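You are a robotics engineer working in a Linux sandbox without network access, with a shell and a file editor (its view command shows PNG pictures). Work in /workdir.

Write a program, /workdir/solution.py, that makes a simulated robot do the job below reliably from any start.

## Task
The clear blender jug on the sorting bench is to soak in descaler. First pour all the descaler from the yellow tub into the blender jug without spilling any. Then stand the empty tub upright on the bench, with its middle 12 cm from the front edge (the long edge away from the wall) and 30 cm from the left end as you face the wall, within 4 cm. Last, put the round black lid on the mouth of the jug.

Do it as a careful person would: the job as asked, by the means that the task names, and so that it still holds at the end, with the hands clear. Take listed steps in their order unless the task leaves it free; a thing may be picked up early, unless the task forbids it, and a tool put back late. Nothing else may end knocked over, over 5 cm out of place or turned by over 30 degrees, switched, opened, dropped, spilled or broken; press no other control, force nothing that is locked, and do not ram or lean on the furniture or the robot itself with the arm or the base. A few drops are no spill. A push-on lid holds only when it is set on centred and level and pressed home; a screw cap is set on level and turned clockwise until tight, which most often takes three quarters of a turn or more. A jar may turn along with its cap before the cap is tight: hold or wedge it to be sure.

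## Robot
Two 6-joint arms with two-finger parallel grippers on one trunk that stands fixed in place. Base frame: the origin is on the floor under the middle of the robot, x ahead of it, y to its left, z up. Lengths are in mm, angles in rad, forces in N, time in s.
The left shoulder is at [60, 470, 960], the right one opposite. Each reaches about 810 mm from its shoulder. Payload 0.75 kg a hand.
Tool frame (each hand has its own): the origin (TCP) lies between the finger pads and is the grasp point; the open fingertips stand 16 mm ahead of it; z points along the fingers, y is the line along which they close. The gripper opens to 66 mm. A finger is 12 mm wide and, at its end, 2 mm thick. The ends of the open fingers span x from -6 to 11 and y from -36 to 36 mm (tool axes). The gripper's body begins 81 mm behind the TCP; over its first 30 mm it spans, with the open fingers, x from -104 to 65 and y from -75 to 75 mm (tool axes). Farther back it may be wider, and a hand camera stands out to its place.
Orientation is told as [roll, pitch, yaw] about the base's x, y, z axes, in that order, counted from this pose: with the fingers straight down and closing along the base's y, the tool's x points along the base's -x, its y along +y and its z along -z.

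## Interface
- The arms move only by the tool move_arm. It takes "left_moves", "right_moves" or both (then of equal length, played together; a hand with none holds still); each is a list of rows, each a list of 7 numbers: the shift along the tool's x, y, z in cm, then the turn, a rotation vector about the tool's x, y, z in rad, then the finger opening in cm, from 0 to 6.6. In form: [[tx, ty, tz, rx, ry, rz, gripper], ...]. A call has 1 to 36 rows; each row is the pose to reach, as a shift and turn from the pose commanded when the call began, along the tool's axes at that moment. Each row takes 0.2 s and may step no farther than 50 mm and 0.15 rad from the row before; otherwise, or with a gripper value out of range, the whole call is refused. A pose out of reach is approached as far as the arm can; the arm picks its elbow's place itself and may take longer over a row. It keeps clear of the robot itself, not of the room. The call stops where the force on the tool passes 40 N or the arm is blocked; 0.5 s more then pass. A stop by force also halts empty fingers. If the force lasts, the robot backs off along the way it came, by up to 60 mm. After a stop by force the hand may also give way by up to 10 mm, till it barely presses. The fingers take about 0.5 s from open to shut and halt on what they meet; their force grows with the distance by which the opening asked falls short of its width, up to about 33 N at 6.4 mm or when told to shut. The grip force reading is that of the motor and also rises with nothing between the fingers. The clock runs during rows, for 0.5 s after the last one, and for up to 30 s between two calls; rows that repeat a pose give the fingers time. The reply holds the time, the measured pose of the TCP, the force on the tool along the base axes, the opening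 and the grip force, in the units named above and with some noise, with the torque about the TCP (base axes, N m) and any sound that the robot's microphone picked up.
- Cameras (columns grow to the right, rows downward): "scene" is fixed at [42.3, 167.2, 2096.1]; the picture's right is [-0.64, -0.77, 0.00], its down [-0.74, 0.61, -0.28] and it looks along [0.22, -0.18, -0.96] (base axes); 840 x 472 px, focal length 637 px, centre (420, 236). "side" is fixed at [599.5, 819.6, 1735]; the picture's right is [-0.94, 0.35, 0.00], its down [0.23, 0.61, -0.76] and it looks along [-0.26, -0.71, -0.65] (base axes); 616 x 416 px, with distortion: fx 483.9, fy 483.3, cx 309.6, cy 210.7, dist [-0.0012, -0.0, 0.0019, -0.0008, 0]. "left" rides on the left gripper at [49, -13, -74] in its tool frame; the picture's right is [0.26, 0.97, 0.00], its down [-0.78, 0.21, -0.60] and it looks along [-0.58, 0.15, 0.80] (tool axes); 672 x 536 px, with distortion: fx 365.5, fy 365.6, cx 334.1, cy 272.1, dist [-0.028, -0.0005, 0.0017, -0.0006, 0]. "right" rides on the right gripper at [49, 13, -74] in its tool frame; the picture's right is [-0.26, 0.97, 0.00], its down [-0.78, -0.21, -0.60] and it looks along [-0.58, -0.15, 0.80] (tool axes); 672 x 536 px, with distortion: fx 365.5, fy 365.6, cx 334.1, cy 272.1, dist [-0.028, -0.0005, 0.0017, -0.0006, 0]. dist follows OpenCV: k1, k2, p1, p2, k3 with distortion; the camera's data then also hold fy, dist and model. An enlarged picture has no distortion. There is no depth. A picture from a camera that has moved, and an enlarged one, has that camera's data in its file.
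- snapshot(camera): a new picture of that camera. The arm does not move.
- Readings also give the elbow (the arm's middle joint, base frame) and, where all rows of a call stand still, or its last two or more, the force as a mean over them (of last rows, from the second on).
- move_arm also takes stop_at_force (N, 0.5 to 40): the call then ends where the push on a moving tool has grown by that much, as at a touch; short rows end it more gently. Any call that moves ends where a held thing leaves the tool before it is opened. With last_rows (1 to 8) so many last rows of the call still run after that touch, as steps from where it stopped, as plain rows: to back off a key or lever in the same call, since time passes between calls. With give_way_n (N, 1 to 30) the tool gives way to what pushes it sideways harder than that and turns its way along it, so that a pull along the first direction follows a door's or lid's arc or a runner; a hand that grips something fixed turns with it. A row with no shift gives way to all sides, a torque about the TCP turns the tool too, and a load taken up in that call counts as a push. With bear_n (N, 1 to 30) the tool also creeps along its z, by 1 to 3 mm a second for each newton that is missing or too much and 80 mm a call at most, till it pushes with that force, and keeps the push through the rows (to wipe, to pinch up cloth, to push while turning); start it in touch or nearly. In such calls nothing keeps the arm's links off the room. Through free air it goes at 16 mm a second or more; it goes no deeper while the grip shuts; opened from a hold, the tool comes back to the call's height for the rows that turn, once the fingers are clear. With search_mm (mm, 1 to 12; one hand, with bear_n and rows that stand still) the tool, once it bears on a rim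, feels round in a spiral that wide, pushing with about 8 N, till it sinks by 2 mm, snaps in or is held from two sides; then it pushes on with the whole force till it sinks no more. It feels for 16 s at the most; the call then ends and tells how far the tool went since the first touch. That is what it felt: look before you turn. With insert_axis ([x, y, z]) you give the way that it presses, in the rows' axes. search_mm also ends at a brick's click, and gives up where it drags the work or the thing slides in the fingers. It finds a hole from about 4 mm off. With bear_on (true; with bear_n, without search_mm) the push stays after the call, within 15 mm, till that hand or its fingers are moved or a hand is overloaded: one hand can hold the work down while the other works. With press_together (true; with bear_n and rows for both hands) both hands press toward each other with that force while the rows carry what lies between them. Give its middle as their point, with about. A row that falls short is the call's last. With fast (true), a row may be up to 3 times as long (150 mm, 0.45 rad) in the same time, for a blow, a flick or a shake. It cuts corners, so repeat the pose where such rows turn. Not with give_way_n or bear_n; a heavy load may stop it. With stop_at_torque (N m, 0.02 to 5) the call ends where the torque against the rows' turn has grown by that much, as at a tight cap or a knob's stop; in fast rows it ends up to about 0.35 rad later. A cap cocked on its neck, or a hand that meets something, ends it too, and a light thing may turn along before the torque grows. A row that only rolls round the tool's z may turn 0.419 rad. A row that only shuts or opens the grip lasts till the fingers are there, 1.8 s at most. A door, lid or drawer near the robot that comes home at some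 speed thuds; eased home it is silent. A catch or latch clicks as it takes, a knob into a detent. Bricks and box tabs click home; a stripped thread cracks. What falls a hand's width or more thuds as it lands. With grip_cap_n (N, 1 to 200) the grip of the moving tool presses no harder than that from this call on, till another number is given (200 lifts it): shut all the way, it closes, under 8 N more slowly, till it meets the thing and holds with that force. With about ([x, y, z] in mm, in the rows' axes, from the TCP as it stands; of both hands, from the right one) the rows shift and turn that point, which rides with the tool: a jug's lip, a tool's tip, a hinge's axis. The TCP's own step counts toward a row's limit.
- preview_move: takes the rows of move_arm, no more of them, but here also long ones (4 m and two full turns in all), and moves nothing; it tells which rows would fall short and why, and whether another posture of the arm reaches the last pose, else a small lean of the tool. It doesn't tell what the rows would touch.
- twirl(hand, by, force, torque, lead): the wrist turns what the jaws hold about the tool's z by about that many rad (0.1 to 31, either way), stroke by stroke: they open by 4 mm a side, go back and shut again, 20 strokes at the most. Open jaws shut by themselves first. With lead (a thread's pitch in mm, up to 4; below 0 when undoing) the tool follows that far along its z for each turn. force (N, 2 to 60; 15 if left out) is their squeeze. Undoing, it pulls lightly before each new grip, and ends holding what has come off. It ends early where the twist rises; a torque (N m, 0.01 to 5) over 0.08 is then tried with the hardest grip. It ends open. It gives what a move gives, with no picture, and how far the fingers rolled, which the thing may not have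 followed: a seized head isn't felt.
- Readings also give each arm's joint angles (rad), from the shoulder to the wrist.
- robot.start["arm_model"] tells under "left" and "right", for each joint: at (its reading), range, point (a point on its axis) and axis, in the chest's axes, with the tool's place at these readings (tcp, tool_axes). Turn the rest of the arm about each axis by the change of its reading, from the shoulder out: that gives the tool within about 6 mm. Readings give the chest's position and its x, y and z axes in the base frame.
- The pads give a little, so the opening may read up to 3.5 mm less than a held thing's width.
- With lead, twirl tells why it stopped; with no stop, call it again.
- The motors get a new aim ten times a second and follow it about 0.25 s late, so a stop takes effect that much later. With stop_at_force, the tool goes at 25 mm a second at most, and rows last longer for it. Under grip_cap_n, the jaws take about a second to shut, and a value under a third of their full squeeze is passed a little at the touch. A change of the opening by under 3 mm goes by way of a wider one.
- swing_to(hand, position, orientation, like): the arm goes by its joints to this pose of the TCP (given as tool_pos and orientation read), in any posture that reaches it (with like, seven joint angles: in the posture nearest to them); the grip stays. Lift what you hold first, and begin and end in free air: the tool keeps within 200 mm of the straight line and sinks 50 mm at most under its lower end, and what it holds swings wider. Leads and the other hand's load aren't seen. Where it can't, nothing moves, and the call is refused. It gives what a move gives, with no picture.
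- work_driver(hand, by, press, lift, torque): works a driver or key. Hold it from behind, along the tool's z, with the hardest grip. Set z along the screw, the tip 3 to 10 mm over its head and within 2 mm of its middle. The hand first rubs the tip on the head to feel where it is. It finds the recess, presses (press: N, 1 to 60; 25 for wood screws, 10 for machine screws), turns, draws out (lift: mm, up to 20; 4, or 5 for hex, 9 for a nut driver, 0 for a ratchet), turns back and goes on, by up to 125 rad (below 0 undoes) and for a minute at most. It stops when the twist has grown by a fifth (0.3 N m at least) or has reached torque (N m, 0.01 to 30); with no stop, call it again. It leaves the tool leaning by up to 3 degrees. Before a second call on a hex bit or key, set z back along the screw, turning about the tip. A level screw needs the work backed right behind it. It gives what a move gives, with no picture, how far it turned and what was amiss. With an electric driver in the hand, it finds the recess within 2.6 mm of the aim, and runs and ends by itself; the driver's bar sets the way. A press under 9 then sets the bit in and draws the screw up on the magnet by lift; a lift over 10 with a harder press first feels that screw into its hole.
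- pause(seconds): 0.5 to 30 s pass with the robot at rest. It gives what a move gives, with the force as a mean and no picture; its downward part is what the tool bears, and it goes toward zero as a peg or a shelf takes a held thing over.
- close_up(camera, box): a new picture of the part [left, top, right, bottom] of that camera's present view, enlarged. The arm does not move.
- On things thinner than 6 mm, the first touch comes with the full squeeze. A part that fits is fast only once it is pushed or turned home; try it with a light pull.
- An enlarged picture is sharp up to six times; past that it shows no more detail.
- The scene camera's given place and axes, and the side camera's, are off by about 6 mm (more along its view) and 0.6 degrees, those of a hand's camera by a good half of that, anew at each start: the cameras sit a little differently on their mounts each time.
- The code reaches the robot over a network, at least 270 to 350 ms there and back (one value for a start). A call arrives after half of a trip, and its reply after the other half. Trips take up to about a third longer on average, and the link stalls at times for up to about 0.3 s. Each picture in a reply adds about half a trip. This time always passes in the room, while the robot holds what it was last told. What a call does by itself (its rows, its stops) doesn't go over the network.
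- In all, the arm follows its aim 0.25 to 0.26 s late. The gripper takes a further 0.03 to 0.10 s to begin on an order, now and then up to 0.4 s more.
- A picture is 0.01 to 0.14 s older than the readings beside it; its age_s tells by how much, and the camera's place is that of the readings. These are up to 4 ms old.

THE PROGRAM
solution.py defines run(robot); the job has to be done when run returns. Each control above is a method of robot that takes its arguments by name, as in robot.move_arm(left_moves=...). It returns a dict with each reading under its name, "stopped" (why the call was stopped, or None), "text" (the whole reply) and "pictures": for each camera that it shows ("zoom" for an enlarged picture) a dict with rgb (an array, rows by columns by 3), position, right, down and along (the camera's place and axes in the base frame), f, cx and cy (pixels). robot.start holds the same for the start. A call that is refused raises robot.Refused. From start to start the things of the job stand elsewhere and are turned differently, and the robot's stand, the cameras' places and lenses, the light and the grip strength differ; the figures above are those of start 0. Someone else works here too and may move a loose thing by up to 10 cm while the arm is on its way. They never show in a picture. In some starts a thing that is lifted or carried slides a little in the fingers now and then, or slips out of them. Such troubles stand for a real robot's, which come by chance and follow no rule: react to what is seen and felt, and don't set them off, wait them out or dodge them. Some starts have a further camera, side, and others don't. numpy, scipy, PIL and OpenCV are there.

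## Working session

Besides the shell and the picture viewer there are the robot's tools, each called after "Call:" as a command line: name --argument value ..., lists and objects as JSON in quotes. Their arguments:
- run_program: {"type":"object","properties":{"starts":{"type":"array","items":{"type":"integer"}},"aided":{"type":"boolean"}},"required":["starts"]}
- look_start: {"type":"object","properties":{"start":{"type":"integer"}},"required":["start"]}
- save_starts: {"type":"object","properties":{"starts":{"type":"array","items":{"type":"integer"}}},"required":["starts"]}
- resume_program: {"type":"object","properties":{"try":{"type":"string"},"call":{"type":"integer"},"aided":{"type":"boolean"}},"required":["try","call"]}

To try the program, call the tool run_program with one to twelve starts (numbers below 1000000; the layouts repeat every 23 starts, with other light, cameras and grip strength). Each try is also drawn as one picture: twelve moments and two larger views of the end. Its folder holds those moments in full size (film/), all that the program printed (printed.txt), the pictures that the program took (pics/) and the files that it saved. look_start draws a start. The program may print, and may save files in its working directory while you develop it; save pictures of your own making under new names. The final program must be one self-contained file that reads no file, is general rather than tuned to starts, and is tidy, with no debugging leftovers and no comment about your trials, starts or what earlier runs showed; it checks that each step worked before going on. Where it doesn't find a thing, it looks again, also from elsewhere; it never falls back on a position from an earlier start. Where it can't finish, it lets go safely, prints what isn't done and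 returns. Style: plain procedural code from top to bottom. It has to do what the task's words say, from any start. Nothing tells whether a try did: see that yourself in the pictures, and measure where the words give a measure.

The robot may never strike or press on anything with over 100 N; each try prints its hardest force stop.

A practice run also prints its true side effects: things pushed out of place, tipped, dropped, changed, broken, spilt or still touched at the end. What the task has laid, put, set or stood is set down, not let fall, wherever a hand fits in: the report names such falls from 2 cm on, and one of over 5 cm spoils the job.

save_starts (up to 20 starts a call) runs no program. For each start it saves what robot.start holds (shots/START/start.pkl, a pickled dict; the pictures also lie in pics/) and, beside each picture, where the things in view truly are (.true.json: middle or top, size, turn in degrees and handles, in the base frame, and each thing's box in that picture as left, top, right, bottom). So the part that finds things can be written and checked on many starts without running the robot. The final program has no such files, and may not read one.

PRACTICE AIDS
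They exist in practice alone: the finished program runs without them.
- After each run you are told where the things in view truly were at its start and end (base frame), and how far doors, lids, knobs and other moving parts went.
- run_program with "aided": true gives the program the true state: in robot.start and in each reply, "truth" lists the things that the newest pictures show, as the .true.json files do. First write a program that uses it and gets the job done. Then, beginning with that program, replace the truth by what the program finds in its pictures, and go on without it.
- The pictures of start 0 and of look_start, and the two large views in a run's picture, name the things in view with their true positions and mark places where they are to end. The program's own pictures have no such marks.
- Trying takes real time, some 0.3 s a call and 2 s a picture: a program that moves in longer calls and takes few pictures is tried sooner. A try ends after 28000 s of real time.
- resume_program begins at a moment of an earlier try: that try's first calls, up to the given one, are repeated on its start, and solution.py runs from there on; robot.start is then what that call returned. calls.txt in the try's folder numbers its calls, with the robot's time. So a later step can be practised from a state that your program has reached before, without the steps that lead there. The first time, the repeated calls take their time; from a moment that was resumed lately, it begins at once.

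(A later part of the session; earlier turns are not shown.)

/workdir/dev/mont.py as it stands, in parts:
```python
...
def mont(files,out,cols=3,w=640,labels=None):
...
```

```bash
cd /workdir; cat dev/kin.py dev/plan.py dev/fit.py dev/exp1.py
```

```text
import numpy as np
from scipy.spatial.transform import Rotation as Rot
SH={'left':np.array([60.,470,960]),'right':np.array([60.,-470,960])}
SIGN={'left':np.array([-1,1,1,-1,1,-1.]),'right':np.ones(6)}
LO=np.array([-2.96,-1.81,0.035,-2.96,-1.83,-2.96]);HI=np.array([2.96,1.22,3.1,2.96,2.19,2.96])
DOWN=np.diag([-1.,1,-1])
def rz(a):
    c,s=np.cos(a),np.sin(a);o=0*c
    return np.stack([np.stack([c,-s,o],-1),np.stack([s,c,o],-1),np.stack([o,o,o+1],-1)],-2)
def ry(a):
    c,s=np.cos(a),np.sin(a);o=0*c
    return np.stack([np.stack([c,o,s],-1),np.stack([o,o+1,o],-1),np.stack([-s,o,c],-1)],-2)
def rx(a):
    c,s=np.cos(a),np.sin(a);o=0*c
    return np.stack([np.stack([o+1,o,o],-1),np.stack([o,c,-s],-1),np.stack([o,s,c],-1)],-2)
def fk(h,q):
    q=np.asarray(q,float)
    A=rz(q[...,0]); F=A@ry(q[...,1]+q[...,2])
    E=SH[h]+(A@ry(q[...,1]))@np.array([60.,0,300]); W=E+300*F[...,2]
    R=F@rz(q[...,3])@ry(q[...,4])@rz(q[...,5])
    return W+200*R[...,2],R,E,W
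def wrap(a): return (a+np.pi)%(2*np.pi)-np.pi
def ik(h,p,R,flip=False):
    W=p-200*R[...,2]-SH[h]
    a=np.arctan2(W[...,1],W[...,0]); r=np.hypot(W[...,0],W[...,1]); d=np.hypot(r,W[...,2])
    L1=np.hypot(60,300);L2=300.;o=np.arctan2(60,300)
    c=(d*d-L1*L1-L2*L2)/(2*L1*L2); bend=np.arccos(np.clip(c,-1,1))
    q1=np.arctan2(r,W[...,2])-np.arctan2(L2*np.sin(bend),L1+L2*np.cos(bend))-o
    q2=bend+o
    M=np.swapaxes(rz(a)@ry(q1+q2),-1,-2)@R
    s=-1 if flip else 1
    q4=s*np.arccos(np.clip(M[...,2,2],-1,1))
    q3=np.arctan2(s*M[...,1,2],s*M[...,0,2]); q5=np.arctan2(s*M[...,2,1],-s*M[...,2,0])
    return np.stack([a,q1,q2,q3,q4,q5],-1),d
def pose(r,h):
    return np.array(r[h+'_tool_pos']), Rot.from_euler('xyz',r[h+'_orientation']).as_matrix()@DOWN
def joints(r,h):
    return np.delete(np.array(r[h+'_joint angles']),2)*SIGN[h]
def tool_R(z,x):
    z=np.array(z,float);z/=np.linalg.norm(z);x=np.array(x,float);x-=z*(x@z);x/=np.linalg.norm(x)
    return np.stack([x,np.cross(z,x),z],-1)
def ang(Ra,Rb): return np.linalg.norm(Rot.from_matrix(Ra.T@Rb).as_rotvec())
class Arm:
    def __init__(s,robot): s.robot=robot; s.r=robot.start; s.grip={'left':6.6,'right':6.6}
    def pose(s,h): return pose(s.r,h)
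    def q(s,h): return joints(s.r,h)
    def follow(s,h,P,R,**kw):
        """P,R: dense poses starting after the present one"""
        n=len(P);i=0
        p0,R0=s.pose(h)
        while i<n:
            j=min(n,i+36)
            rows=[list(R0.T@(P[k]-p0)/10)+list(Rot.from_matrix(R0.T@R[k]).as_rotvec())+[s.grip[h]] for k in range(i,j)]
            s.r=s.robot.move_arm(**{h+'_moves':[[float(v) for v in r] for r in rows]},**kw)
            if s.r['stopped']: print('stopped',s.r['stopped']); return False
            p0,R0=P[j-1],R[j-1]; i=j
        return True
    def line(s,h,p,R,mm=25,rad=.1,**kw):
        p0,R0=s.pose(h); v=Rot.from_matrix(R0.T@R).as_rotvec()
        n=int(max(1,np.ceil(np.linalg.norm(p-p0)/mm),np.ceil(np.linalg.norm(v)/rad)))
        t=np.arange(1,n+1)/n
        return s.follow(h,p0+np.outer(t,p-p0),R0@Rot.from_rotvec(np.outer(t,v)).as_matrix(),**kw)
    def joint(s,h,q,mm=35,rad=.12):
        q0=s.q(h); t=np.linspace(0,1,200)[:,None]
        P,R,_,_=fk(h,q0+t*(q-q0))
        st=np.maximum(np.linalg.norm(np.diff(P,axis=0),axis=1)/mm,Rot.from_matrix(np.swapaxes(R[:-1],1,2)@R[1:]).magnitude()/rad)
        st=np.maximum(st,np.abs(q-q0).max()/199/.2)
        c=np.r_[0,np.cumsum(st)]; n=int(np.ceil(c[-1]))
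        tt=np.interp(np.arange(1,n+1)/n*c[-1],c,t[:,0])[:,None]
        P,R,_,_=fk(h,q0+tt*(q-q0))
        return s.follow(h,P,R)
    def fingers(s,h,w,n=4,**kw):
        s.grip[h]=w
        s.r=s.robot.move_arm(**{h+'_moves':[[0,0,0,0,0,0,w]]*n},**kw)
    def show(s,h,tag=''):
        r=s.r
        print(tag,'t',r['time_s'],r[h+'_tool_pos'],r[h+'_orientation'],'q',s.q(h).round(2),'F',r[h+'_wrist_force'],'M',r[h+'_moment'],'w',r[h+'_gripper_width'],r[h+'_finger_force'],[ (k,v) for k,v in r.items() if 'sound' in k or 'hear' in k])
import numpy as np
from kin import *
def hand_spheres(h,w):
    S=[[x,y,-88,18] for x in(-14,10) for y in(-60,-30,0,30,60)]
    S+=[[-88,0,-105,32],[-48,0,-112,22],[0,0,-120,34],[0,0,-160,34],[0,0,-200,34],[49,13 if h=='right' else -13,-74,16]]
    for s in(-1,1): S+=[[2,s*(w/2+2),9,7],[2,s*(w/2+4),-10,9],[2,s*(w/2+9),-35,14],[4,s*(w/2+14),-60,19]]
    return np.array(S,float)
def arm_spheres(h,q,w):
    p,R,E,W=fk(h,q); S=hand_spheres(h,w)
    P=p[...,None,:]+np.einsum('...ij,kj->...ki',R,S[:,:3])
    t=np.array([.13,.25,.4,.52,.64,.76,.88,1]); rf=np.array([42,50,30,30,30,30,30,45.])
    Fa=W[...,None,:]+t[:,None]*(E-W)[...,None,:]
    t=np.array([.2,.4,.6,.8]);U=SH[h]+t[:,None]*(E-SH[h])[...,None,:]
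    return np.concatenate([P,Fa,U],-2),np.r_[S[:,3],rf,[38]*4]
def dbox(P,o,yaw,lo,hi):
    Q=(P-o)@rz(np.float64(yaw)); lo=np.array(lo);hi=np.array(hi)
    d=np.abs(Q-(lo+hi)/2)-(hi-lo)/2
    return np.linalg.norm(np.maximum(d,0),axis=-1)+np.minimum(d.max(-1),0)
def dcyl(P,o,r,z0,z1):
    Q=P-o;d=np.stack([np.hypot(Q[...,0],Q[...,1])-r,np.maximum(z0-Q[...,2],Q[...,2]-z1)],-1)
    return np.linalg.norm(np.maximum(d,0),axis=-1)+np.minimum(d.max(-1),0)
def world(T):
    b=T['sorting bench'];W={}
    W['bench']=(np.array(b['top'],float),np.radians(b['yaw']+90.))
    if 'scrap scale' in T: s=np.array(T['scrap scale']['centre'][:2]+[860.])
    else: s=W['bench'][0]+rz(W['bench'][1])@[-137,-205,0]
    W['scale']=(s,W['bench'][1])
    t=T['flat cell tub'];W['tub']=(np.array(t['centre'][:2]+[860.]),np.radians(float(t['yaw'])))
    j=T['blender jug'];a=np.radians(float(j['yaw']));W['jug']=(np.array(j['centre'][:2]+[860.])-25*np.array([np.cos(a),np.sin(a),0]),a)
    W['lid']=(np.array(T['blender lid']['centre'][:2]+[860.]),0.)
    W['goal']=W['bench'][0]+rz(W['bench'][1])@[-130,70,0]
    return W
def dist(P,W,skip=()):
    D={'bench':lambda:dbox(P,*W['bench'],(-250,-370,-800),(250,370,0)),
     'wall':lambda:dbox(P,*W['bench'],(250,-450,-800),(400,450,2000)),
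     'board':lambda:dbox(P,*W['bench'],(155,-195,280),(260,175,530)),
     'scale':lambda:np.minimum(np.minimum(dbox(P,*W['scale'],(-140,-130,0),(100,130,105)),dbox(P,*W['scale'],(100,-95,160),(140,95,260))),dbox(P,*W['scale'],(100,-20,0),(140,20,160))),
     'jug':lambda:np.minimum(dcyl(P,W['jug'][0],70,0,205),dbox(P,*W['jug'],(60,-10,70),(120,10,192))),
     'tub':lambda:dbox(P,*W['tub'],(-65,-50,0),(65,50,80)),
     'lid':lambda:dcyl(P,W['lid'][0],73,0,39),
     'deck':lambda:dbox(P,np.zeros(3),0.,(-300,-610,700),(180,610,833))}
    return np.min([f() for k,f in D.items() if k not in skip],0)
def clear(h,q,W,w=30,skip=()):
    P,r=arm_spheres(h,q,w); return (dist(P,W,skip)-r).min(-1)
def margin(q,d):
    m=np.minimum(q-LO,HI-q); m[...,2]=9
    return np.minimum(np.minimum(m.min(-1),np.abs(q[...,4])-.15),(603-d)/100)
def grasp(k,s,beta,sig,depth=14):
    a=k*np.pi/2;n=np.array([np.cos(a),np.sin(a),0]);t=np.array([-n[1],n[0],0])
    p=n*((65,50)[k%2]-1.4)+t*s+[0,0,80-depth]
    z=np.array([0,0,-np.cos(beta)])+np.sin(beta)*t;y=sig*n
    return p,np.stack([np.cross(y,z),y,z],-1)
TH=np.radians([0,15,30,45,60,75,90,102])
def pour(J,corner,phi,psi,th=TH):
    lip=np.array([corner[0]*62,corner[1]*47,80.])
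    R=rz(psi)[...,None,:,:]@ry(th)@rz(np.float64(-phi))
    hgt=np.interp(np.degrees(th),[0,30,55,75,100],[100,88,62,35,22]);off=np.interp(np.degrees(th),[0,30,60,100],[-30,-15,-12,-8])
    L=J+np.array([0,0,205.])+np.stack([np.cos(psi)[...,None]*off,np.sin(psi)[...,None]*off,np.broadcast_to(hgt,psi.shape+hgt.shape)],-1)
    return L-R@lip,R
def route(h,q0,q1,W,w,need=35,skip=()):
    rng=np.random.default_rng(0)
    c0=min(need,clear(h,q0,W,w,skip)-2);c1=min(need,clear(h,q1,W,w,skip)-2)
    def ok(a,b):
        t=np.linspace(0,1,max(3,int(np.abs(a-b).max()/.05)))[:,None]; q=a+t*(b-a)
        lim=np.minimum(need,np.minimum(c0+np.abs(q-q0).max(1)*60,c1+np.abs(q-q1).max(1)*60))
        return (clear(h,q,W,w,skip)>=lim).all()
    if ok(q0,q1): return [q1]
    wt=np.array([3,3,2,1,1,.5])
    V=np.clip(q0+rng.random((3000,1))*(q1-q0)+rng.normal(size=(3000,6))*[.3,.4,.4,.3,.4,.3],LO+.1,HI-.1);V[:,2]=np.maximum(V[:,2],.5)
    V=V[clear(h,V,W,w,skip)>need]
    V=V[np.argsort(np.linalg.norm((V-q0)*wt,axis=1)+np.linalg.norm((V-q1)*wt,axis=1))]
    for v in V[:800]:
        if ok(v,q1) and ok(q0,v): return [v,q1]
    raise RuntimeError('no route')
import numpy as np,cv2
from scipy import ndimage
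from scipy.spatial import ConvexHull
from scipy.spatial.transform import Rotation as Rot
from util import proj,poly,circ
def tub_pts(a=65,b=50,r=9,h=80):
    P=[]
    for k,(sa,sb) in enumerate(((1,1),(-1,1),(-1,-1),(1,-1))):
        for t in np.linspace(0,np.pi/2,7)+k*np.pi/2:
            P.append([sa*(a-r)+r*np.cos(t),sb*(b-r)+r*np.sin(t)])
    P=np.array(P)
    return np.r_[np.c_[P,np.full(len(P),h)],np.c_[P,np.zeros(len(P))]]
def yellow(rgb):
    f=rgb.astype(np.float32)
    m=np.minimum(f[...,0],f[...,1]*1.1)
    return (m-f[...,2])/(m+12)
def hull_samples(c,X,p,R,step=4):
    U=proj(c,X@R.T+p); v=ConvexHull(U).vertices; v=np.r_[v,v[0]]
    L=np.r_[0,np.cumsum(np.linalg.norm(np.diff(U[v],axis=0),axis=1))]
    s=np.arange(0,L[-1],step); k=np.searchsorted(L,s,'right')-1; t=((s-L[k])/(L[k+1]-L[k]))[:,None]
    Y=X[v[k]]*(1-t)+X[v[k+1]]*t; d=U[v[k+1]]-U[v[k]]; d/=np.linalg.norm(d,axis=1)[:,None]
    return Y,np.c_[d[:,1],-d[:,0]]
def profiles(F,U,N,w,st=.5):
    o=np.arange(-w,w+1e-6,st); Q=U[:,None]+o[None,:,None]*N[:,None]-.5
    return o,ndimage.map_coordinates(F,[Q[...,1],Q[...,0]],order=1,cval=np.nan)
def fit_tub(c,p,R,X=None,ws=(40,20,10,5,3,3)):
    X=tub_pts() if X is None else X
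    F=cv2.GaussianBlur(yellow(c['rgb']),(0,0),.7)
    for w in ws:
        Y,N=hull_samples(c,X,p,R); U=proj(c,Y@R.T+p)
        o,V=profiles(F,U,N,w+2)
        G=np.nan_to_num(V[:,:-4]-V[:,4:])*(V[:,:-4]>.55); k=G.argmax(1); ok=G.max(1)>.15
        k=np.clip(k,1,G.shape[1]-2); i=np.arange(len(k)); a,b,cc=G[i,k-1],G[i,k],G[i,k+1]
        e=o[k+2]+.5*np.clip(.5*(a-cc)/(a-2*b+cc-1e-9),-1,1)
        E=U+e[:,None]*N
        for it in range(5):
            res=lambda d:np.sum((proj(c,Y@(Rot.from_rotvec(d[3:]).as_matrix()@R).T+p+d[:3])-E)*N,1)[ok]
            r0=res(np.zeros(6)); J=np.stack([(res(np.eye(6)[j]*1e-4)-r0)/1e-4 for j in range(6)],1)
            W=1/(1+(r0/max(.7,w/4))**2)**2
            d=-np.linalg.solve(J.T@(W[:,None]*J)+np.diag([1e-3]*3+[w*100]*3),J.T@(W*r0))
            p=p+d[:3];R=Rot.from_rotvec(d[3:]).as_matrix()@R
    return p,R,np.median(np.abs(r0)),(np.abs(r0)<1).sum()/len(U)
def draw_tub(c,p,R,X=None):
    X=tub_pts() if X is None else X
    im=c['rgb'].copy(); U=proj(c,X@R.T+p); poly(im,U[:28]); poly(im,U[ConvexHull(U).vertices],(0,255,255)); return im

def ring_samples(c,X,p,R,step=4):
    """closed CCW (seen from object's +z) outline; normals point outward in the picture"""
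    U=proj(c,X@R.T+p); v=np.r_[np.arange(len(X)),0]
    L=np.r_[0,np.cumsum(np.linalg.norm(np.diff(U[v],axis=0),axis=1))]
    s=np.arange(0,L[-1],step); k=np.searchsorted(L,s,'right')-1; t=((s-L[k])/(L[k+1]-L[k]))[:,None]
    Y=X[v[k]]*(1-t)+X[v[k+1]]*t; d=U[v[k+1]]-U[v[k]]; d/=np.linalg.norm(d,axis=1)[:,None]
    N=np.c_[d[:,1],-d[:,0]]
    area=np.sum(U[:,0]*np.roll(U[:,1],-1)-U[:,1]*np.roll(U[:,0],-1))
    D=X[v[k+1]]-X[v[k]]; out=np.c_[D[:,1],-D[:,0],0*t]; out/=np.linalg.norm(out,axis=1)[:,None]
    return Y,N*np.sign(area),out
def peak(o,G):
    k=np.clip(G.argmax(1),1,G.shape[1]-2); i=np.arange(len(k)); a,b,cc=G[i,k-1],G[i,k],G[i,k+1]
    return o[k]+(o[1]-o[0])*np.clip(.5*(a-cc)/(a-2*b+cc-1e-9),-1,1),G.max(1)
def yedge(F,Lin,U,N,w):
    o,V=profiles(F,U,N,w+3); _,Lv=profiles(Lin,U,N,w+3)
    gate=(V[:,:-12]>.48)&(V[:,12:]<.45)&(V[:,:-12]-V[:,12:]>.15)
    G=np.nan_to_num((Lv[:,4:-8]-Lv[:,8:-4])/(Lv[:,:-12]+5))*gate
    e,g=peak(o[6:-6],G); return U+e[:,None]*N,g>.1
def fit_tub(c,p,R,X=None,ws=(40,20,10,5,3,3),wall=3.):
    X=tub_pts() if X is None else X
    f=cv2.GaussianBlur(c['rgb'].astype(np.float32),(0,0),.7)
    F=yellow(f); Lin=np.minimum(f[...,0],f[...,1]*1.1)-f[...,2]
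    inner=tub_pts(65-wall,50-wall,9-wall)[:28]
    for w in ws:
        Y,N=hull_samples(c,X,p,R)
        Y2,N2,out=ring_samples(c,inner,p,R)
        near=np.sum((R.T@(c['position']-p)-Y2)*out,1)>0
        Y=np.r_[Y,Y2[near]];N=np.r_[N,-N2[near]]
        U=proj(c,Y@R.T+p); E,ok=yedge(F,Lin,U,N,w)
        for it in range(5):
            res=lambda d:np.sum((proj(c,Y@(Rot.from_rotvec(d[3:]).as_matrix()@R).T+p+d[:3])-E)*N,1)[ok]
            r0=res(np.zeros(6)); J=np.stack([(res(np.eye(6)[j]*1e-4)-r0)/1e-4 for j in range(6)],1)
            W=1/(1+(r0/max(1,w/3))**2)**2
            d=-np.linalg.solve(J.T@(W[:,None]*J)+np.diag([1e-3]*3+[w*w*100]*3),J.T@(W*r0))
            p=p+d[:3];R=Rot.from_rotvec(d[3:]).as_matrix()@R
    return p,R,np.median(np.abs(r0)),(np.abs(r0)<1).sum()/len(U)

def rounded(a,b,r,step=2.5):
    P=tub_pts(a,b,r)[:28,:2];P=np.r_[P,P[:1]]
    L=np.r_[0,np.cumsum(np.linalg.norm(np.diff(P,axis=0),axis=1))];s=np.arange(0,L[-1],step)
    P=np.c_[np.interp(s,L,P[:,0]),np.interp(s,L,P[:,1])]
    T=np.roll(P,-1,0)-np.roll(P,1,0);T/=np.linalg.norm(T,axis=1)[:,None]
    return np.c_[P,0*s],np.c_[T,0*s],np.c_[T[:,1],-T[:,0],0*s]
UP=np.array([0,0,1.])
def prism(eye,ring,z0,z1):
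    P,T,O=ring; face=np.sum((eye-P)*O,1)>0
    top=face!=(eye[2]>z1);bot=face!=(eye[2]<z0)
    X=[P[top]+z1*UP,P[bot]+z0*UP];D=[T[top],T[bot]];N=[O[top]+UP,O[bot]-UP]
    zs=np.arange(z0+2,z1-1,2.5)
    for i in np.nonzero(face!=np.roll(face,1))[0]:
        X.append((P[i]+P[i-1])/2+zs[:,None]*UP);D.append(np.tile(UP,(len(zs),1)));N.append(np.tile(O[i]+O[i-1],(len(zs),1)))
    return [np.concatenate(v) for v in(X,D,N)]
def tub_outline(eye,wall=2.7):
    X,D,N=prism(eye,rounded(65,50,9),0,80)
    P,T,O=rounded(65-wall,50-wall,9-wall); near=(np.sum((eye-P)*O,1)>0)&(eye[2]>80)
    return np.r_[X,P[near]+80*UP],np.r_[D,T[near]],np.r_[N,UP-O[near]]
def in_view(c,X,D,O,block=None):
    d=X-c['position'];z=d@c['along'];ok=z>.55*np.linalg.norm(d,axis=1)
    U=proj(c,X);H,W=c['rgb'].shape[:2];ok&=(U[:,0]>4)&(U[:,0]<W-4)&(U[:,1]>4)&(U[:,1]<H-4)
    t=proj(c,X+.1*D)-U;N=np.c_[t[:,1],-t[:,0]];N/=np.linalg.norm(N,axis=1)[:,None]+1e-12
    N*=np.sign(np.sum(N*(proj(c,X+.1*O)-U),1))[:,None]
    if block is not None:
        S=block[0]-c['position'];L=np.linalg.norm(d,axis=1)[:,None];a=d/L@S.T
        ok&=~((a>0)&(a<L)&((S*S).sum(1)-a*a<block[1]**2)&((S*S).sum(1)>block[1]**2)).any(1)
    return U,N,ok
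def fit_tub(c,p,R,ws=(40,20,10,5,3,3),wall=2.7,block=None,sp=15,sr=.08):
    f=cv2.GaussianBlur(c['rgb'].astype(np.float32),(0,0),.7)
    F=yellow(f); Lin=np.minimum(f[...,0],f[...,1]*1.1)-f[...,2]
    p0,R0=p,R;x=np.zeros(6);mid=np.array([0,0,60.])
    def at(x):
        R=Rot.from_rotvec(x[3:]).as_matrix()@R0; return p0+x[:3]+R0@mid-R@mid,R
    for w in ws:
        Y,D,O=tub_outline(R.T@(c['position']-p),wall)
        U,N,v=in_view(c,Y@R.T+p,D@R.T,O@R.T,block);Y,U,N=Y[v],U[v],N[v]
        E,ok=yedge(F,Lin,U,N,w)
        def res(x):
            p,R=at(x); return np.sum((proj(c,Y@R.T+p)-E)*N,1)[ok]
        for it in range(5):
            r0=res(x); J=np.stack([(res(x+np.eye(6)[j]*1e-4)-r0)/1e-4 for j in range(6)],1)
            s=max(1.5,w/3);W=1/(1+(r0/s)**2)**2/(s*s*4); Pr=np.diag([sp**-2]*3+[sr**-2]*3)
            x=x-np.linalg.solve(J.T@(W[:,None]*J)+Pr,J.T@(W*r0)+Pr@x)
        p,R=at(x)
    c['dbg']=(U,E,ok)
    return p,R,np.median(np.abs(r0)),(np.abs(r0)<1.5).sum()/len(U)
def draw_tub(c,p,R):
    im=c['rgb'].copy();U,E,ok=c['dbg']
    for u in U: cv2.circle(im,(int(u[0]),int(u[1])),1,(255,0,0),-1)
    for u in E[ok]: im[int(u[1]),int(u[0])]=(0,255,255)
    return im
import sys; sys.path.insert(0,'/workdir/dev')
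from plan import *
from util import proj
from fit import fit_tub,draw_tub
from PIL import Image
np.set_printoptions(precision=1,suppress=True)
def zoom(robot,cam,p,w):
    c=robot.start['pictures'][cam]; u=proj(c,p); H,W=c['rgb'].shape[:2]
    return robot.close_up(camera=cam,box=[float(u[0]-w),float(u[1]-w*H/W),float(u[0]+w),float(u[1]+w*H/W)])
def tr(r,n): 
    return [(t['centre'],t['yaw'],t['tilt'],{k:v for k,v in t.items() if k not in('centre','yaw','tilt','name','size','box','handles')}) for t in r['truth'] if t['name']==n]
CF={(383,-68):('left',1,-45,1,(1,-1),-15,200),(389,-109):('right',0,-60,1,(-1,1),15,0),(330,-149):('right',0,45,-1,(-1,-1),-15,140)}
def run(robot):
    A=Arm(robot); T={t['name']:t for t in robot.start['truth']}; W=world(T)
    h,k,beta,sig,corner,dphi,psi=CF[tuple(int(v) for v in T['flat cell tub']['centre'][:2])]
    g,G=grasp(k,0,np.radians(beta),sig); pt,Rt=W['tub'][0],rz(W['tub'][1])
    A.grip[h]=4.0
    back=np.array([0,0,.35])-G[:,2];back/=back[2]
    q,_=ik(h,pt+Rt@(g+back*75),Rt@G)
    for v in route(h,A.q(h),q,W,66): A.joint(h,v)
    n=[0]
    def see(pt,Rt,ws=(60,40,20,10,5,3,3)):
        c=robot.snapshot(camera=h)['pictures'][h]
        S=hand_spheres(h,A.r[h+'_gripper_width'])[-8:];tp,tR=A.pose(h)
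        p,R,e,fr=fit_tub(c,pt,Rt,ws=ws,block=(tp+S[:,:3]@tR.T,S[:,3])); n[0]+=1
        Image.fromarray(draw_tub(c,p,R)).save(f'fit{n[0]}.png')
        tp,tR=A.pose(h)
        print('see',n[0],p-pt,np.degrees(Rot.from_matrix(R@Rt.T).as_rotvec()),round(e,2),round(fr,2),'tcp in tub - g',R.T@(tp-p)-g,np.degrees(Rot.from_matrix(R.T@tR@G.T).as_rotvec()))
        return p,R
    for up in(45,0):
        pt,Rt=see(pt,Rt)
        A.line(h,pt+Rt@(g+back*up),Rt@G,mm=15); A.show(h,'app')
    for i in range(2):
        pt,Rt=see(pt,Rt,(20,10,5,3,3))
        A.line(h,pt+Rt@g,Rt@G,mm=15); A.show(h,'fine')
    pt,Rt=see(pt,Rt,(20,10,5,3,3))
    A.fingers(h,0,6); A.show(h,'shut'); print(tr(A.r,'flat cell tub'))
    pt,Rt=see(pt,Rt,(20,10,5,3,3))
    p,R=A.pose(h); g=Rt.T@(p-pt);G=Rt.T@R
    def held():
        nonlocal g,G
        p,R=A.pose(h); Rt=R@G.T; pt,Rt=see(p-Rt@g,Rt,(20,10,5,3,3)); g=Rt.T@(p-pt);G=Rt.T@R
        print('   read tub centre',pt+40*Rt[:,2],'tilt',np.degrees(np.arccos(Rt[2,2])).round(1),'true',tr(robot.snapshot(camera='scene'),'flat cell tub'))
    A.line(h,p+[0,0,40],R,mm=6); A.show(h,'lift'); held()
    phi=np.arctan2(corner[1],corner[0])+np.radians(dphi)
    th=np.radians(np.arange(0,106,1.5))
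    P,Rp=pour(W['jug'][0],corner,phi,np.array([np.radians(psi)]),th);P,Rp=P[0],Rp[0]
    p,R=A.pose(h); z=(P[0]+Rp[0]@g)[2]
    A.line(h,np.r_[p[:2],z],R,mm=10); A.show(h,'high')
    A.line(h,P[0]+Rp[0]@g,Rp[0]@G,mm=10,rad=.05); A.show(h,'over'); held()
    for a,b in((1,17),(17,27),(27,34),(34,42),(42,52),(52,62),(62,len(th))):
        A.follow(h,(P+Rp@g)[a:b],(Rp@G)[a:b]); A.show(h,f'pour {np.degrees(th[b-1]):.0f}'); print('   want',P[b-1]+40*Rp[b-1][:,2])
        zoom(robot,'side',W['jug'][0]+[0,0,200],110); held()
    A.follow(h,(P+Rp@g)[-2::-3],(Rp@G)[-2::-3]); A.show(h,'back'); held()
    print(A.r['truth'])
```

```bash
cd /workdir; cat dev/mont.py dev/util.py dev/p1.py dev/o3.py; python3 dev/mont.py out/m1.png 3 1800 runs/006_start0/pics/0{27,32,36,40,44,48,52}_zoom.png runs/006_start0/pics/054_scene.png runs/006_start0/pics/058_scene.png
```

```text
import sys
from PIL import Image, ImageDraw
def mont(files,out,cols=3,w=640,labels=None):
    ims=[Image.open(f).convert('RGB') if isinstance(f,str) else Image.fromarray(f) for f in files]
    ims=[im.resize((w,int(im.height*w/im.width)),Image.LANCZOS) for im in ims]
    h=max(im.height for im in ims)
    rows=(len(ims)+cols-1)//cols
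    M=Image.new('RGB',(cols*w,rows*h))
    for i,im in enumerate(ims):
        d=ImageDraw.Draw(im); t=labels[i] if labels else (files[i] if isinstance(files[i],str) else str(i))
        d.rectangle((0,0,6*len(t)+4,12),fill=(0,0,0)); d.text((2,0),t,fill=(255,255,0))
        M.paste(im,((i%cols)*w,(i//cols)*h))
    M.save(out)
if __name__=='__main__':
    mont(sys.argv[4:],sys.argv[1],int(sys.argv[2]),int(sys.argv[3]))
import json,pickle,numpy as np,cv2
from PIL import Image
def loadpic(path):
    c=json.load(open(path.replace('.png','.json')))
    for k in ('position','right','down','along','dist'):
        if k in c: c[k]=np.array(c[k],float)
    c['rgb']=np.array(Image.open(path).convert('RGB'))
    return c
def truth(s):
    return {x['name']:x for x in json.load(open(f'/workdir/shots/{s%23}/pics/000_scene.true.json'))['things']}
def proj(c,p):
    d=np.asarray(p,float)-c['position']; z=d@c['along']
    x=(d@c['right'])/z; y=(d@c['down'])/z
    if 'dist' in c:
        k1,k2,p1,p2,k3=c['dist']; r2=x*x+y*y; g=1+k1*r2+k2*r2*r2+k3*r2**3
        x,y=x*g+2*p1*x*y+p2*(r2+2*x*x),y*g+p1*(r2+2*y*y)+2*p2*x*y
    return np.stack([c['cx']+c['f']*x,c['cy']+c.get('fy',c['f'])*y],-1)
def back(c,uv,z):
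    uv=np.asarray(uv,float)
    d=c['along']+np.multiply.outer((uv[...,0]-c['cx'])/c['f'],c['right'])+np.multiply.outer((uv[...,1]-c['cy'])/c.get('fy',c['f']),c['down'])
    return c['position']+d*((z-c['position'][2])/d[...,2])[...,None]
def ortho(c,z,x0,x1,y0,y1,res):
    xs=np.arange(x1,x0,-res); ys=np.arange(y1,y0,-res)
    X,Y=np.meshgrid(xs,ys,indexing='ij')
    uv=proj(c,np.stack([X,Y,np.full_like(X,z)],-1)).astype(np.float32)
    return cv2.remap(c['rgb'],uv[...,0]-.5,uv[...,1]-.5,cv2.INTER_CUBIC)
def poly(img,uv,col=(255,0,0),closed=True,s=1):
    cv2.polylines(img,[np.round((np.asarray(uv)*s-.5)*16).astype(np.int32)],closed,col,1,cv2.LINE_AA,4)
def circ(c,r,n=72):
    a=np.linspace(0,2*np.pi,n,endpoint=False)
    return np.asarray(c,float)+r*np.stack([np.cos(a),np.sin(a),0*a],-1)
def rect(c,a,b,yaw):
    u=np.array([np.cos(yaw),np.sin(yaw),0]);v=np.array([-np.sin(yaw),np.cos(yaw),0])
    return np.array([np.asarray(c,float)+sa*a/2*u+sb*b/2*v for sa,sb in((1,1),(1,-1),(-1,-1),(-1,1))])
import sys; sys.path.insert(0,'dev')
from plan import *; from util import truth
import collections
psi=np.radians(np.arange(0,360,10.))
for st in range(23):
    W=world(truth(st)); res=[]
    Rt=rz(W['tub'][1])
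    for h in SH:
      for k in range(4):
        for beta in np.radians(np.arange(-60,61,15.)):
          for sig in(1,-1):
            g,G=grasp(k,0,beta,sig)
            p=W['tub'][0]+Rt@g;R=Rt@G
            P=p+np.outer([0,50,100],[0,0,1])
            for flip in (False,True):
              q,d=ik(h,P,np.array([R]*3),flip); m0=margin(q,d).min()
              if m0<.1: continue
              c0=clear(h,q,W,30,('tub',)).min()
              if c0<10: continue
              n=np.array([np.cos(k*np.pi/2),np.sin(k*np.pi/2)])
              for corner in((1,1),(1,-1),(-1,1),(-1,-1)):
                far=np.dot(corner,n)<0
                for dphi in(-15,0,15):
                  phi=np.arctan2(corner[1],corner[0])+np.radians(dphi)
                  pt,Rp=pour(W['jug'][0],corner,phi,psi)
                  for f2 in(False,True):
                    qq,dd=ik(h,pt+Rp@g,Rp@G,f2); m=margin(qq,dd).min(-1)
                    ok=(m>.1)&(np.abs(np.diff(qq,axis=1)).max((1,2))<.7)
                    if not ok.any(): continue
                    cl=clear(h,qq[ok],W,4,('tub',)).min(-1)
                    for ps,mm,cc,q_ in zip(psi[ok],m[ok],cl,qq[ok]):
                      if cc>15: res.append((h[0],'long' if k%2 else 'short',far,flip==f2,k,round(np.degrees(beta)),sig,corner,dphi,round(np.degrees(ps)),round(min(m0,mm),2),round(c0),round(cc),flip,q[0].round(1),q_[0].round(1),q_[-1].round(1)))
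    cnt=collections.Counter(r[:4] for r in res)
    print(st,{''.join([k[0],k[1][0],'F' if k[2] else 'n','' if k[3] else '*']):v for k,v in sorted(cnt.items())})
    for hh in 'lr':
      b=[r for r in res if r[2] and r[3] and r[0]==hh]
      if b: print('     ',max(b,key=lambda r:min(r[10],.3)+min(r[11],30)/100+min(r[12],40)/200-abs(r[5])/500+.1*(r[1]=='long')))
import sys; sys.path.insert(0,'dev')
from util import *; from mont import mont; from fit import *; from kin import *
ims=[]
for s in range(40):
    c=loadpic(f'shots/{s}/pics/000_scene.png');T=truth(s);b=T['sorting bench']
    x0,x1,y0,y1=0,1200,-800,800
    o=cv2.GaussianBlur(ortho(c,860,x0,x1,y0,y1,4).astype(np.float32),(0,0),1)
    L=np.log(o+4); ch=np.stack([L[...,0]-L[...,1],L[...,1]-L[...,2]],-1)
    X,Y=np.meshgrid(np.arange(x1,x0,-4),np.arange(y1,y0,-4),indexing='ij')
    t=T['flat cell tub']['centre']; d=np.hypot(X-t[0],Y-t[1])
    m=(d>90)&(d<170)&(ch[...,1]>.15)&(ch[...,1]<.7)
    ref=np.median(ch[m],0)
    D=np.hypot((ch[...,0]-ref[0])/.06,(ch[...,1]-ref[1])/.14)
    B=np.exp(-D*D/2)
    yy=yellow(c['rgb'].astype(np.float32)); u=proj(c,t).astype(int); w=yy[u[1]-30:u[1]+30,u[0]-30:u[0]+30]
    print(s,ref.round(2),np.median(o[m],0).round(),np.percentile(w,[50,80,95]).round(2),(yy>.5).sum(),(w>.5).sum())
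    ims.append(np.repeat((B*255).astype(np.uint8)[...,None],3,2))
mont(ims,'out/m1.png',7,280)
```

View /workdir/out/m1.png

```text
read_image /workdir/out/m1.png failed: ret.returncode=1, ret.stderr=b'convert: the picture is 5400x3654 pixels; each side may be at most 4096\n'
```

```bash
cd /workdir; python3 dev/mont.py out/m1.png 3 600 runs/006_start0/pics/0{27,32,36,40,44,48,52}_zoom.png runs/006_start0/pics/054_scene.png runs/006_start0/pics/058_scene.png
```

```text
(no output)
```

View /workdir/out/m1.png

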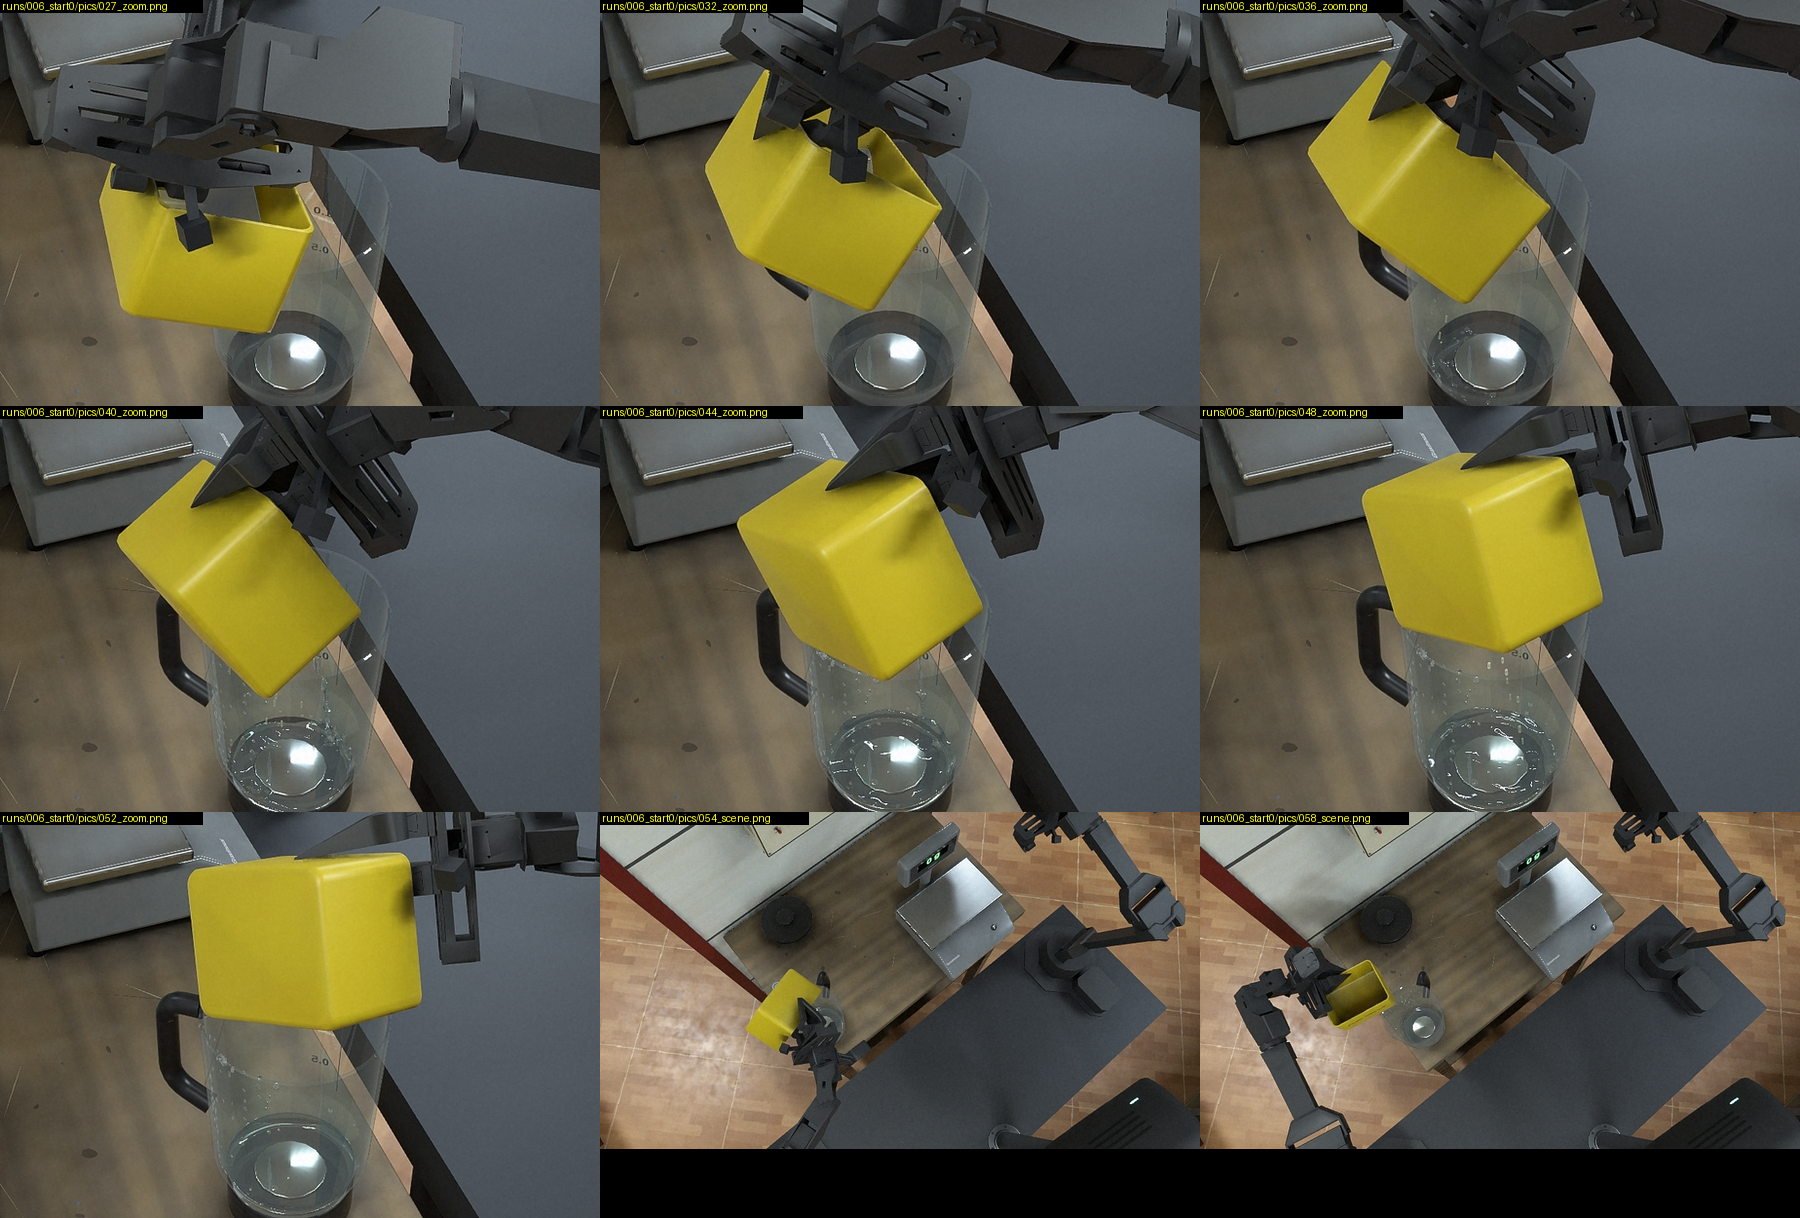

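```bash
cd /workdir; python3 dev/mont.py out/m1.png 4 480 runs/006_start0/pics/0{16,24,28,33,37,41,45,49,53,57}_left.png runs/006_start0/fit11.png runs/006_start0/fit16.png; python3 dev/mont.py out/m2.png 2 900 runs/006_start0/pics/0{44,52}_zoom.png
```

```text
(no output)
```

View /workdir/out/m1.png

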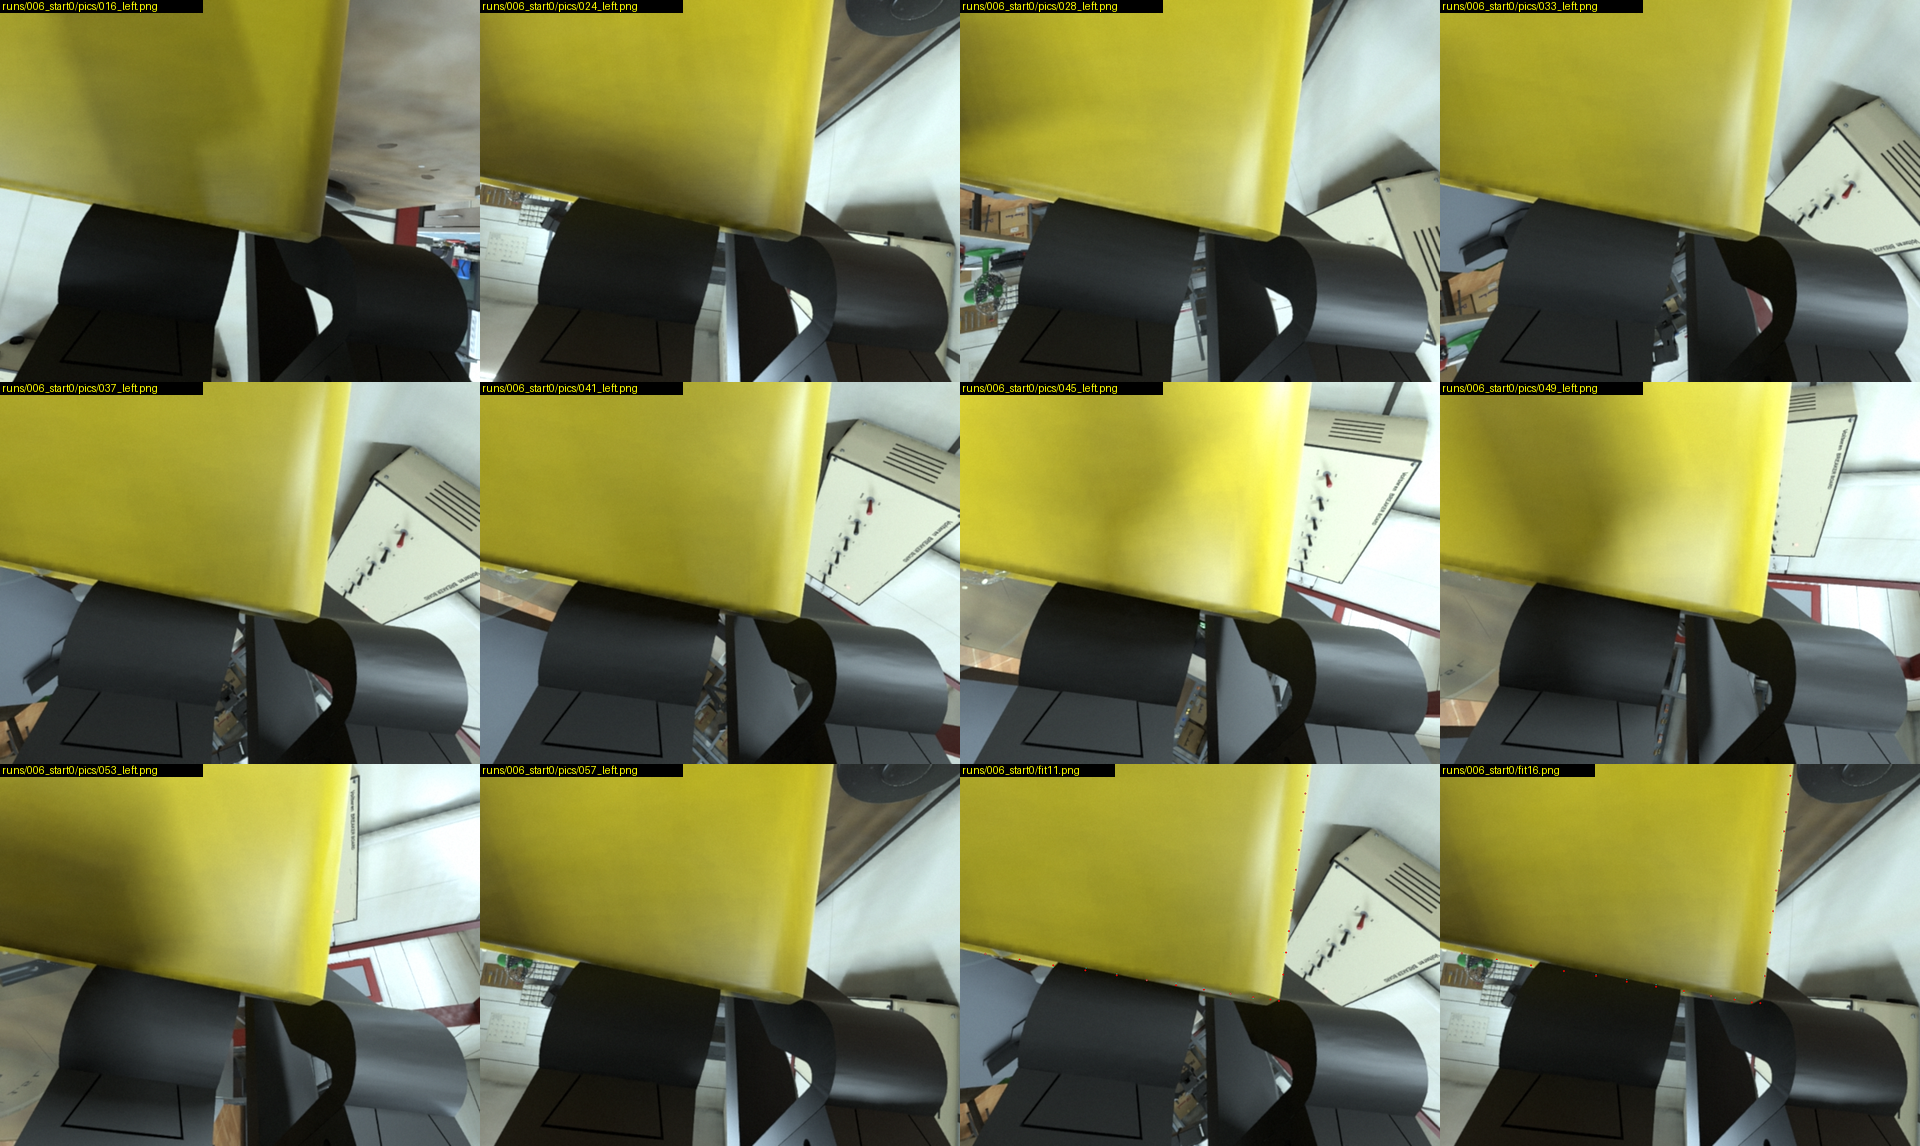

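View /workdir/out/m2.png

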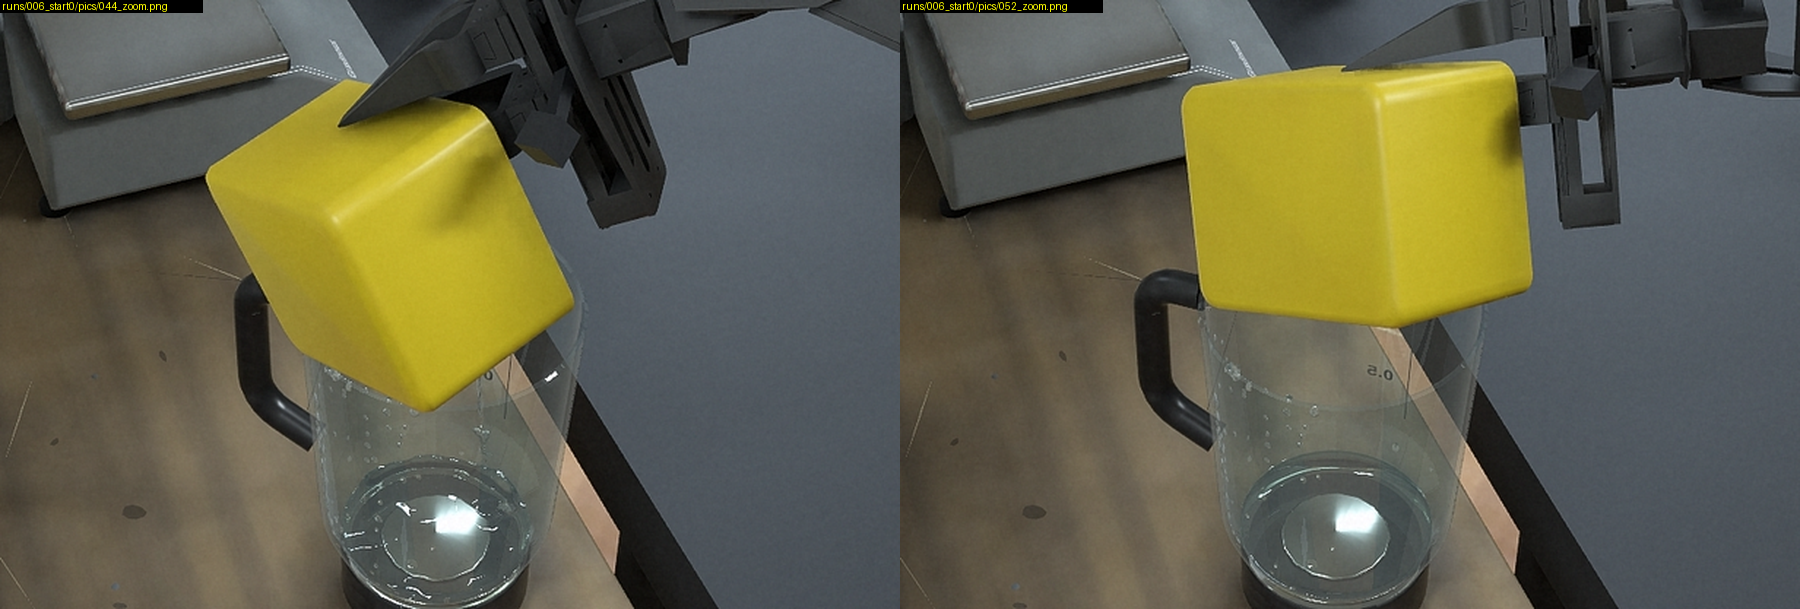

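```bash
cd /workdir; python3 -c "
from PIL import Image
import sys; sys.path.insert(0,'dev')
from mont import mont
import numpy as np
ims=[np.array(Image.open(f'runs/006_start0/pics/0{k}_zoom.png').convert('RGB').crop((130,150,440,416))) for k in (32,36,40,44,48,52)]
mont(ims,'out/m1.png',3,620)
"
```

```text
(no output)
```

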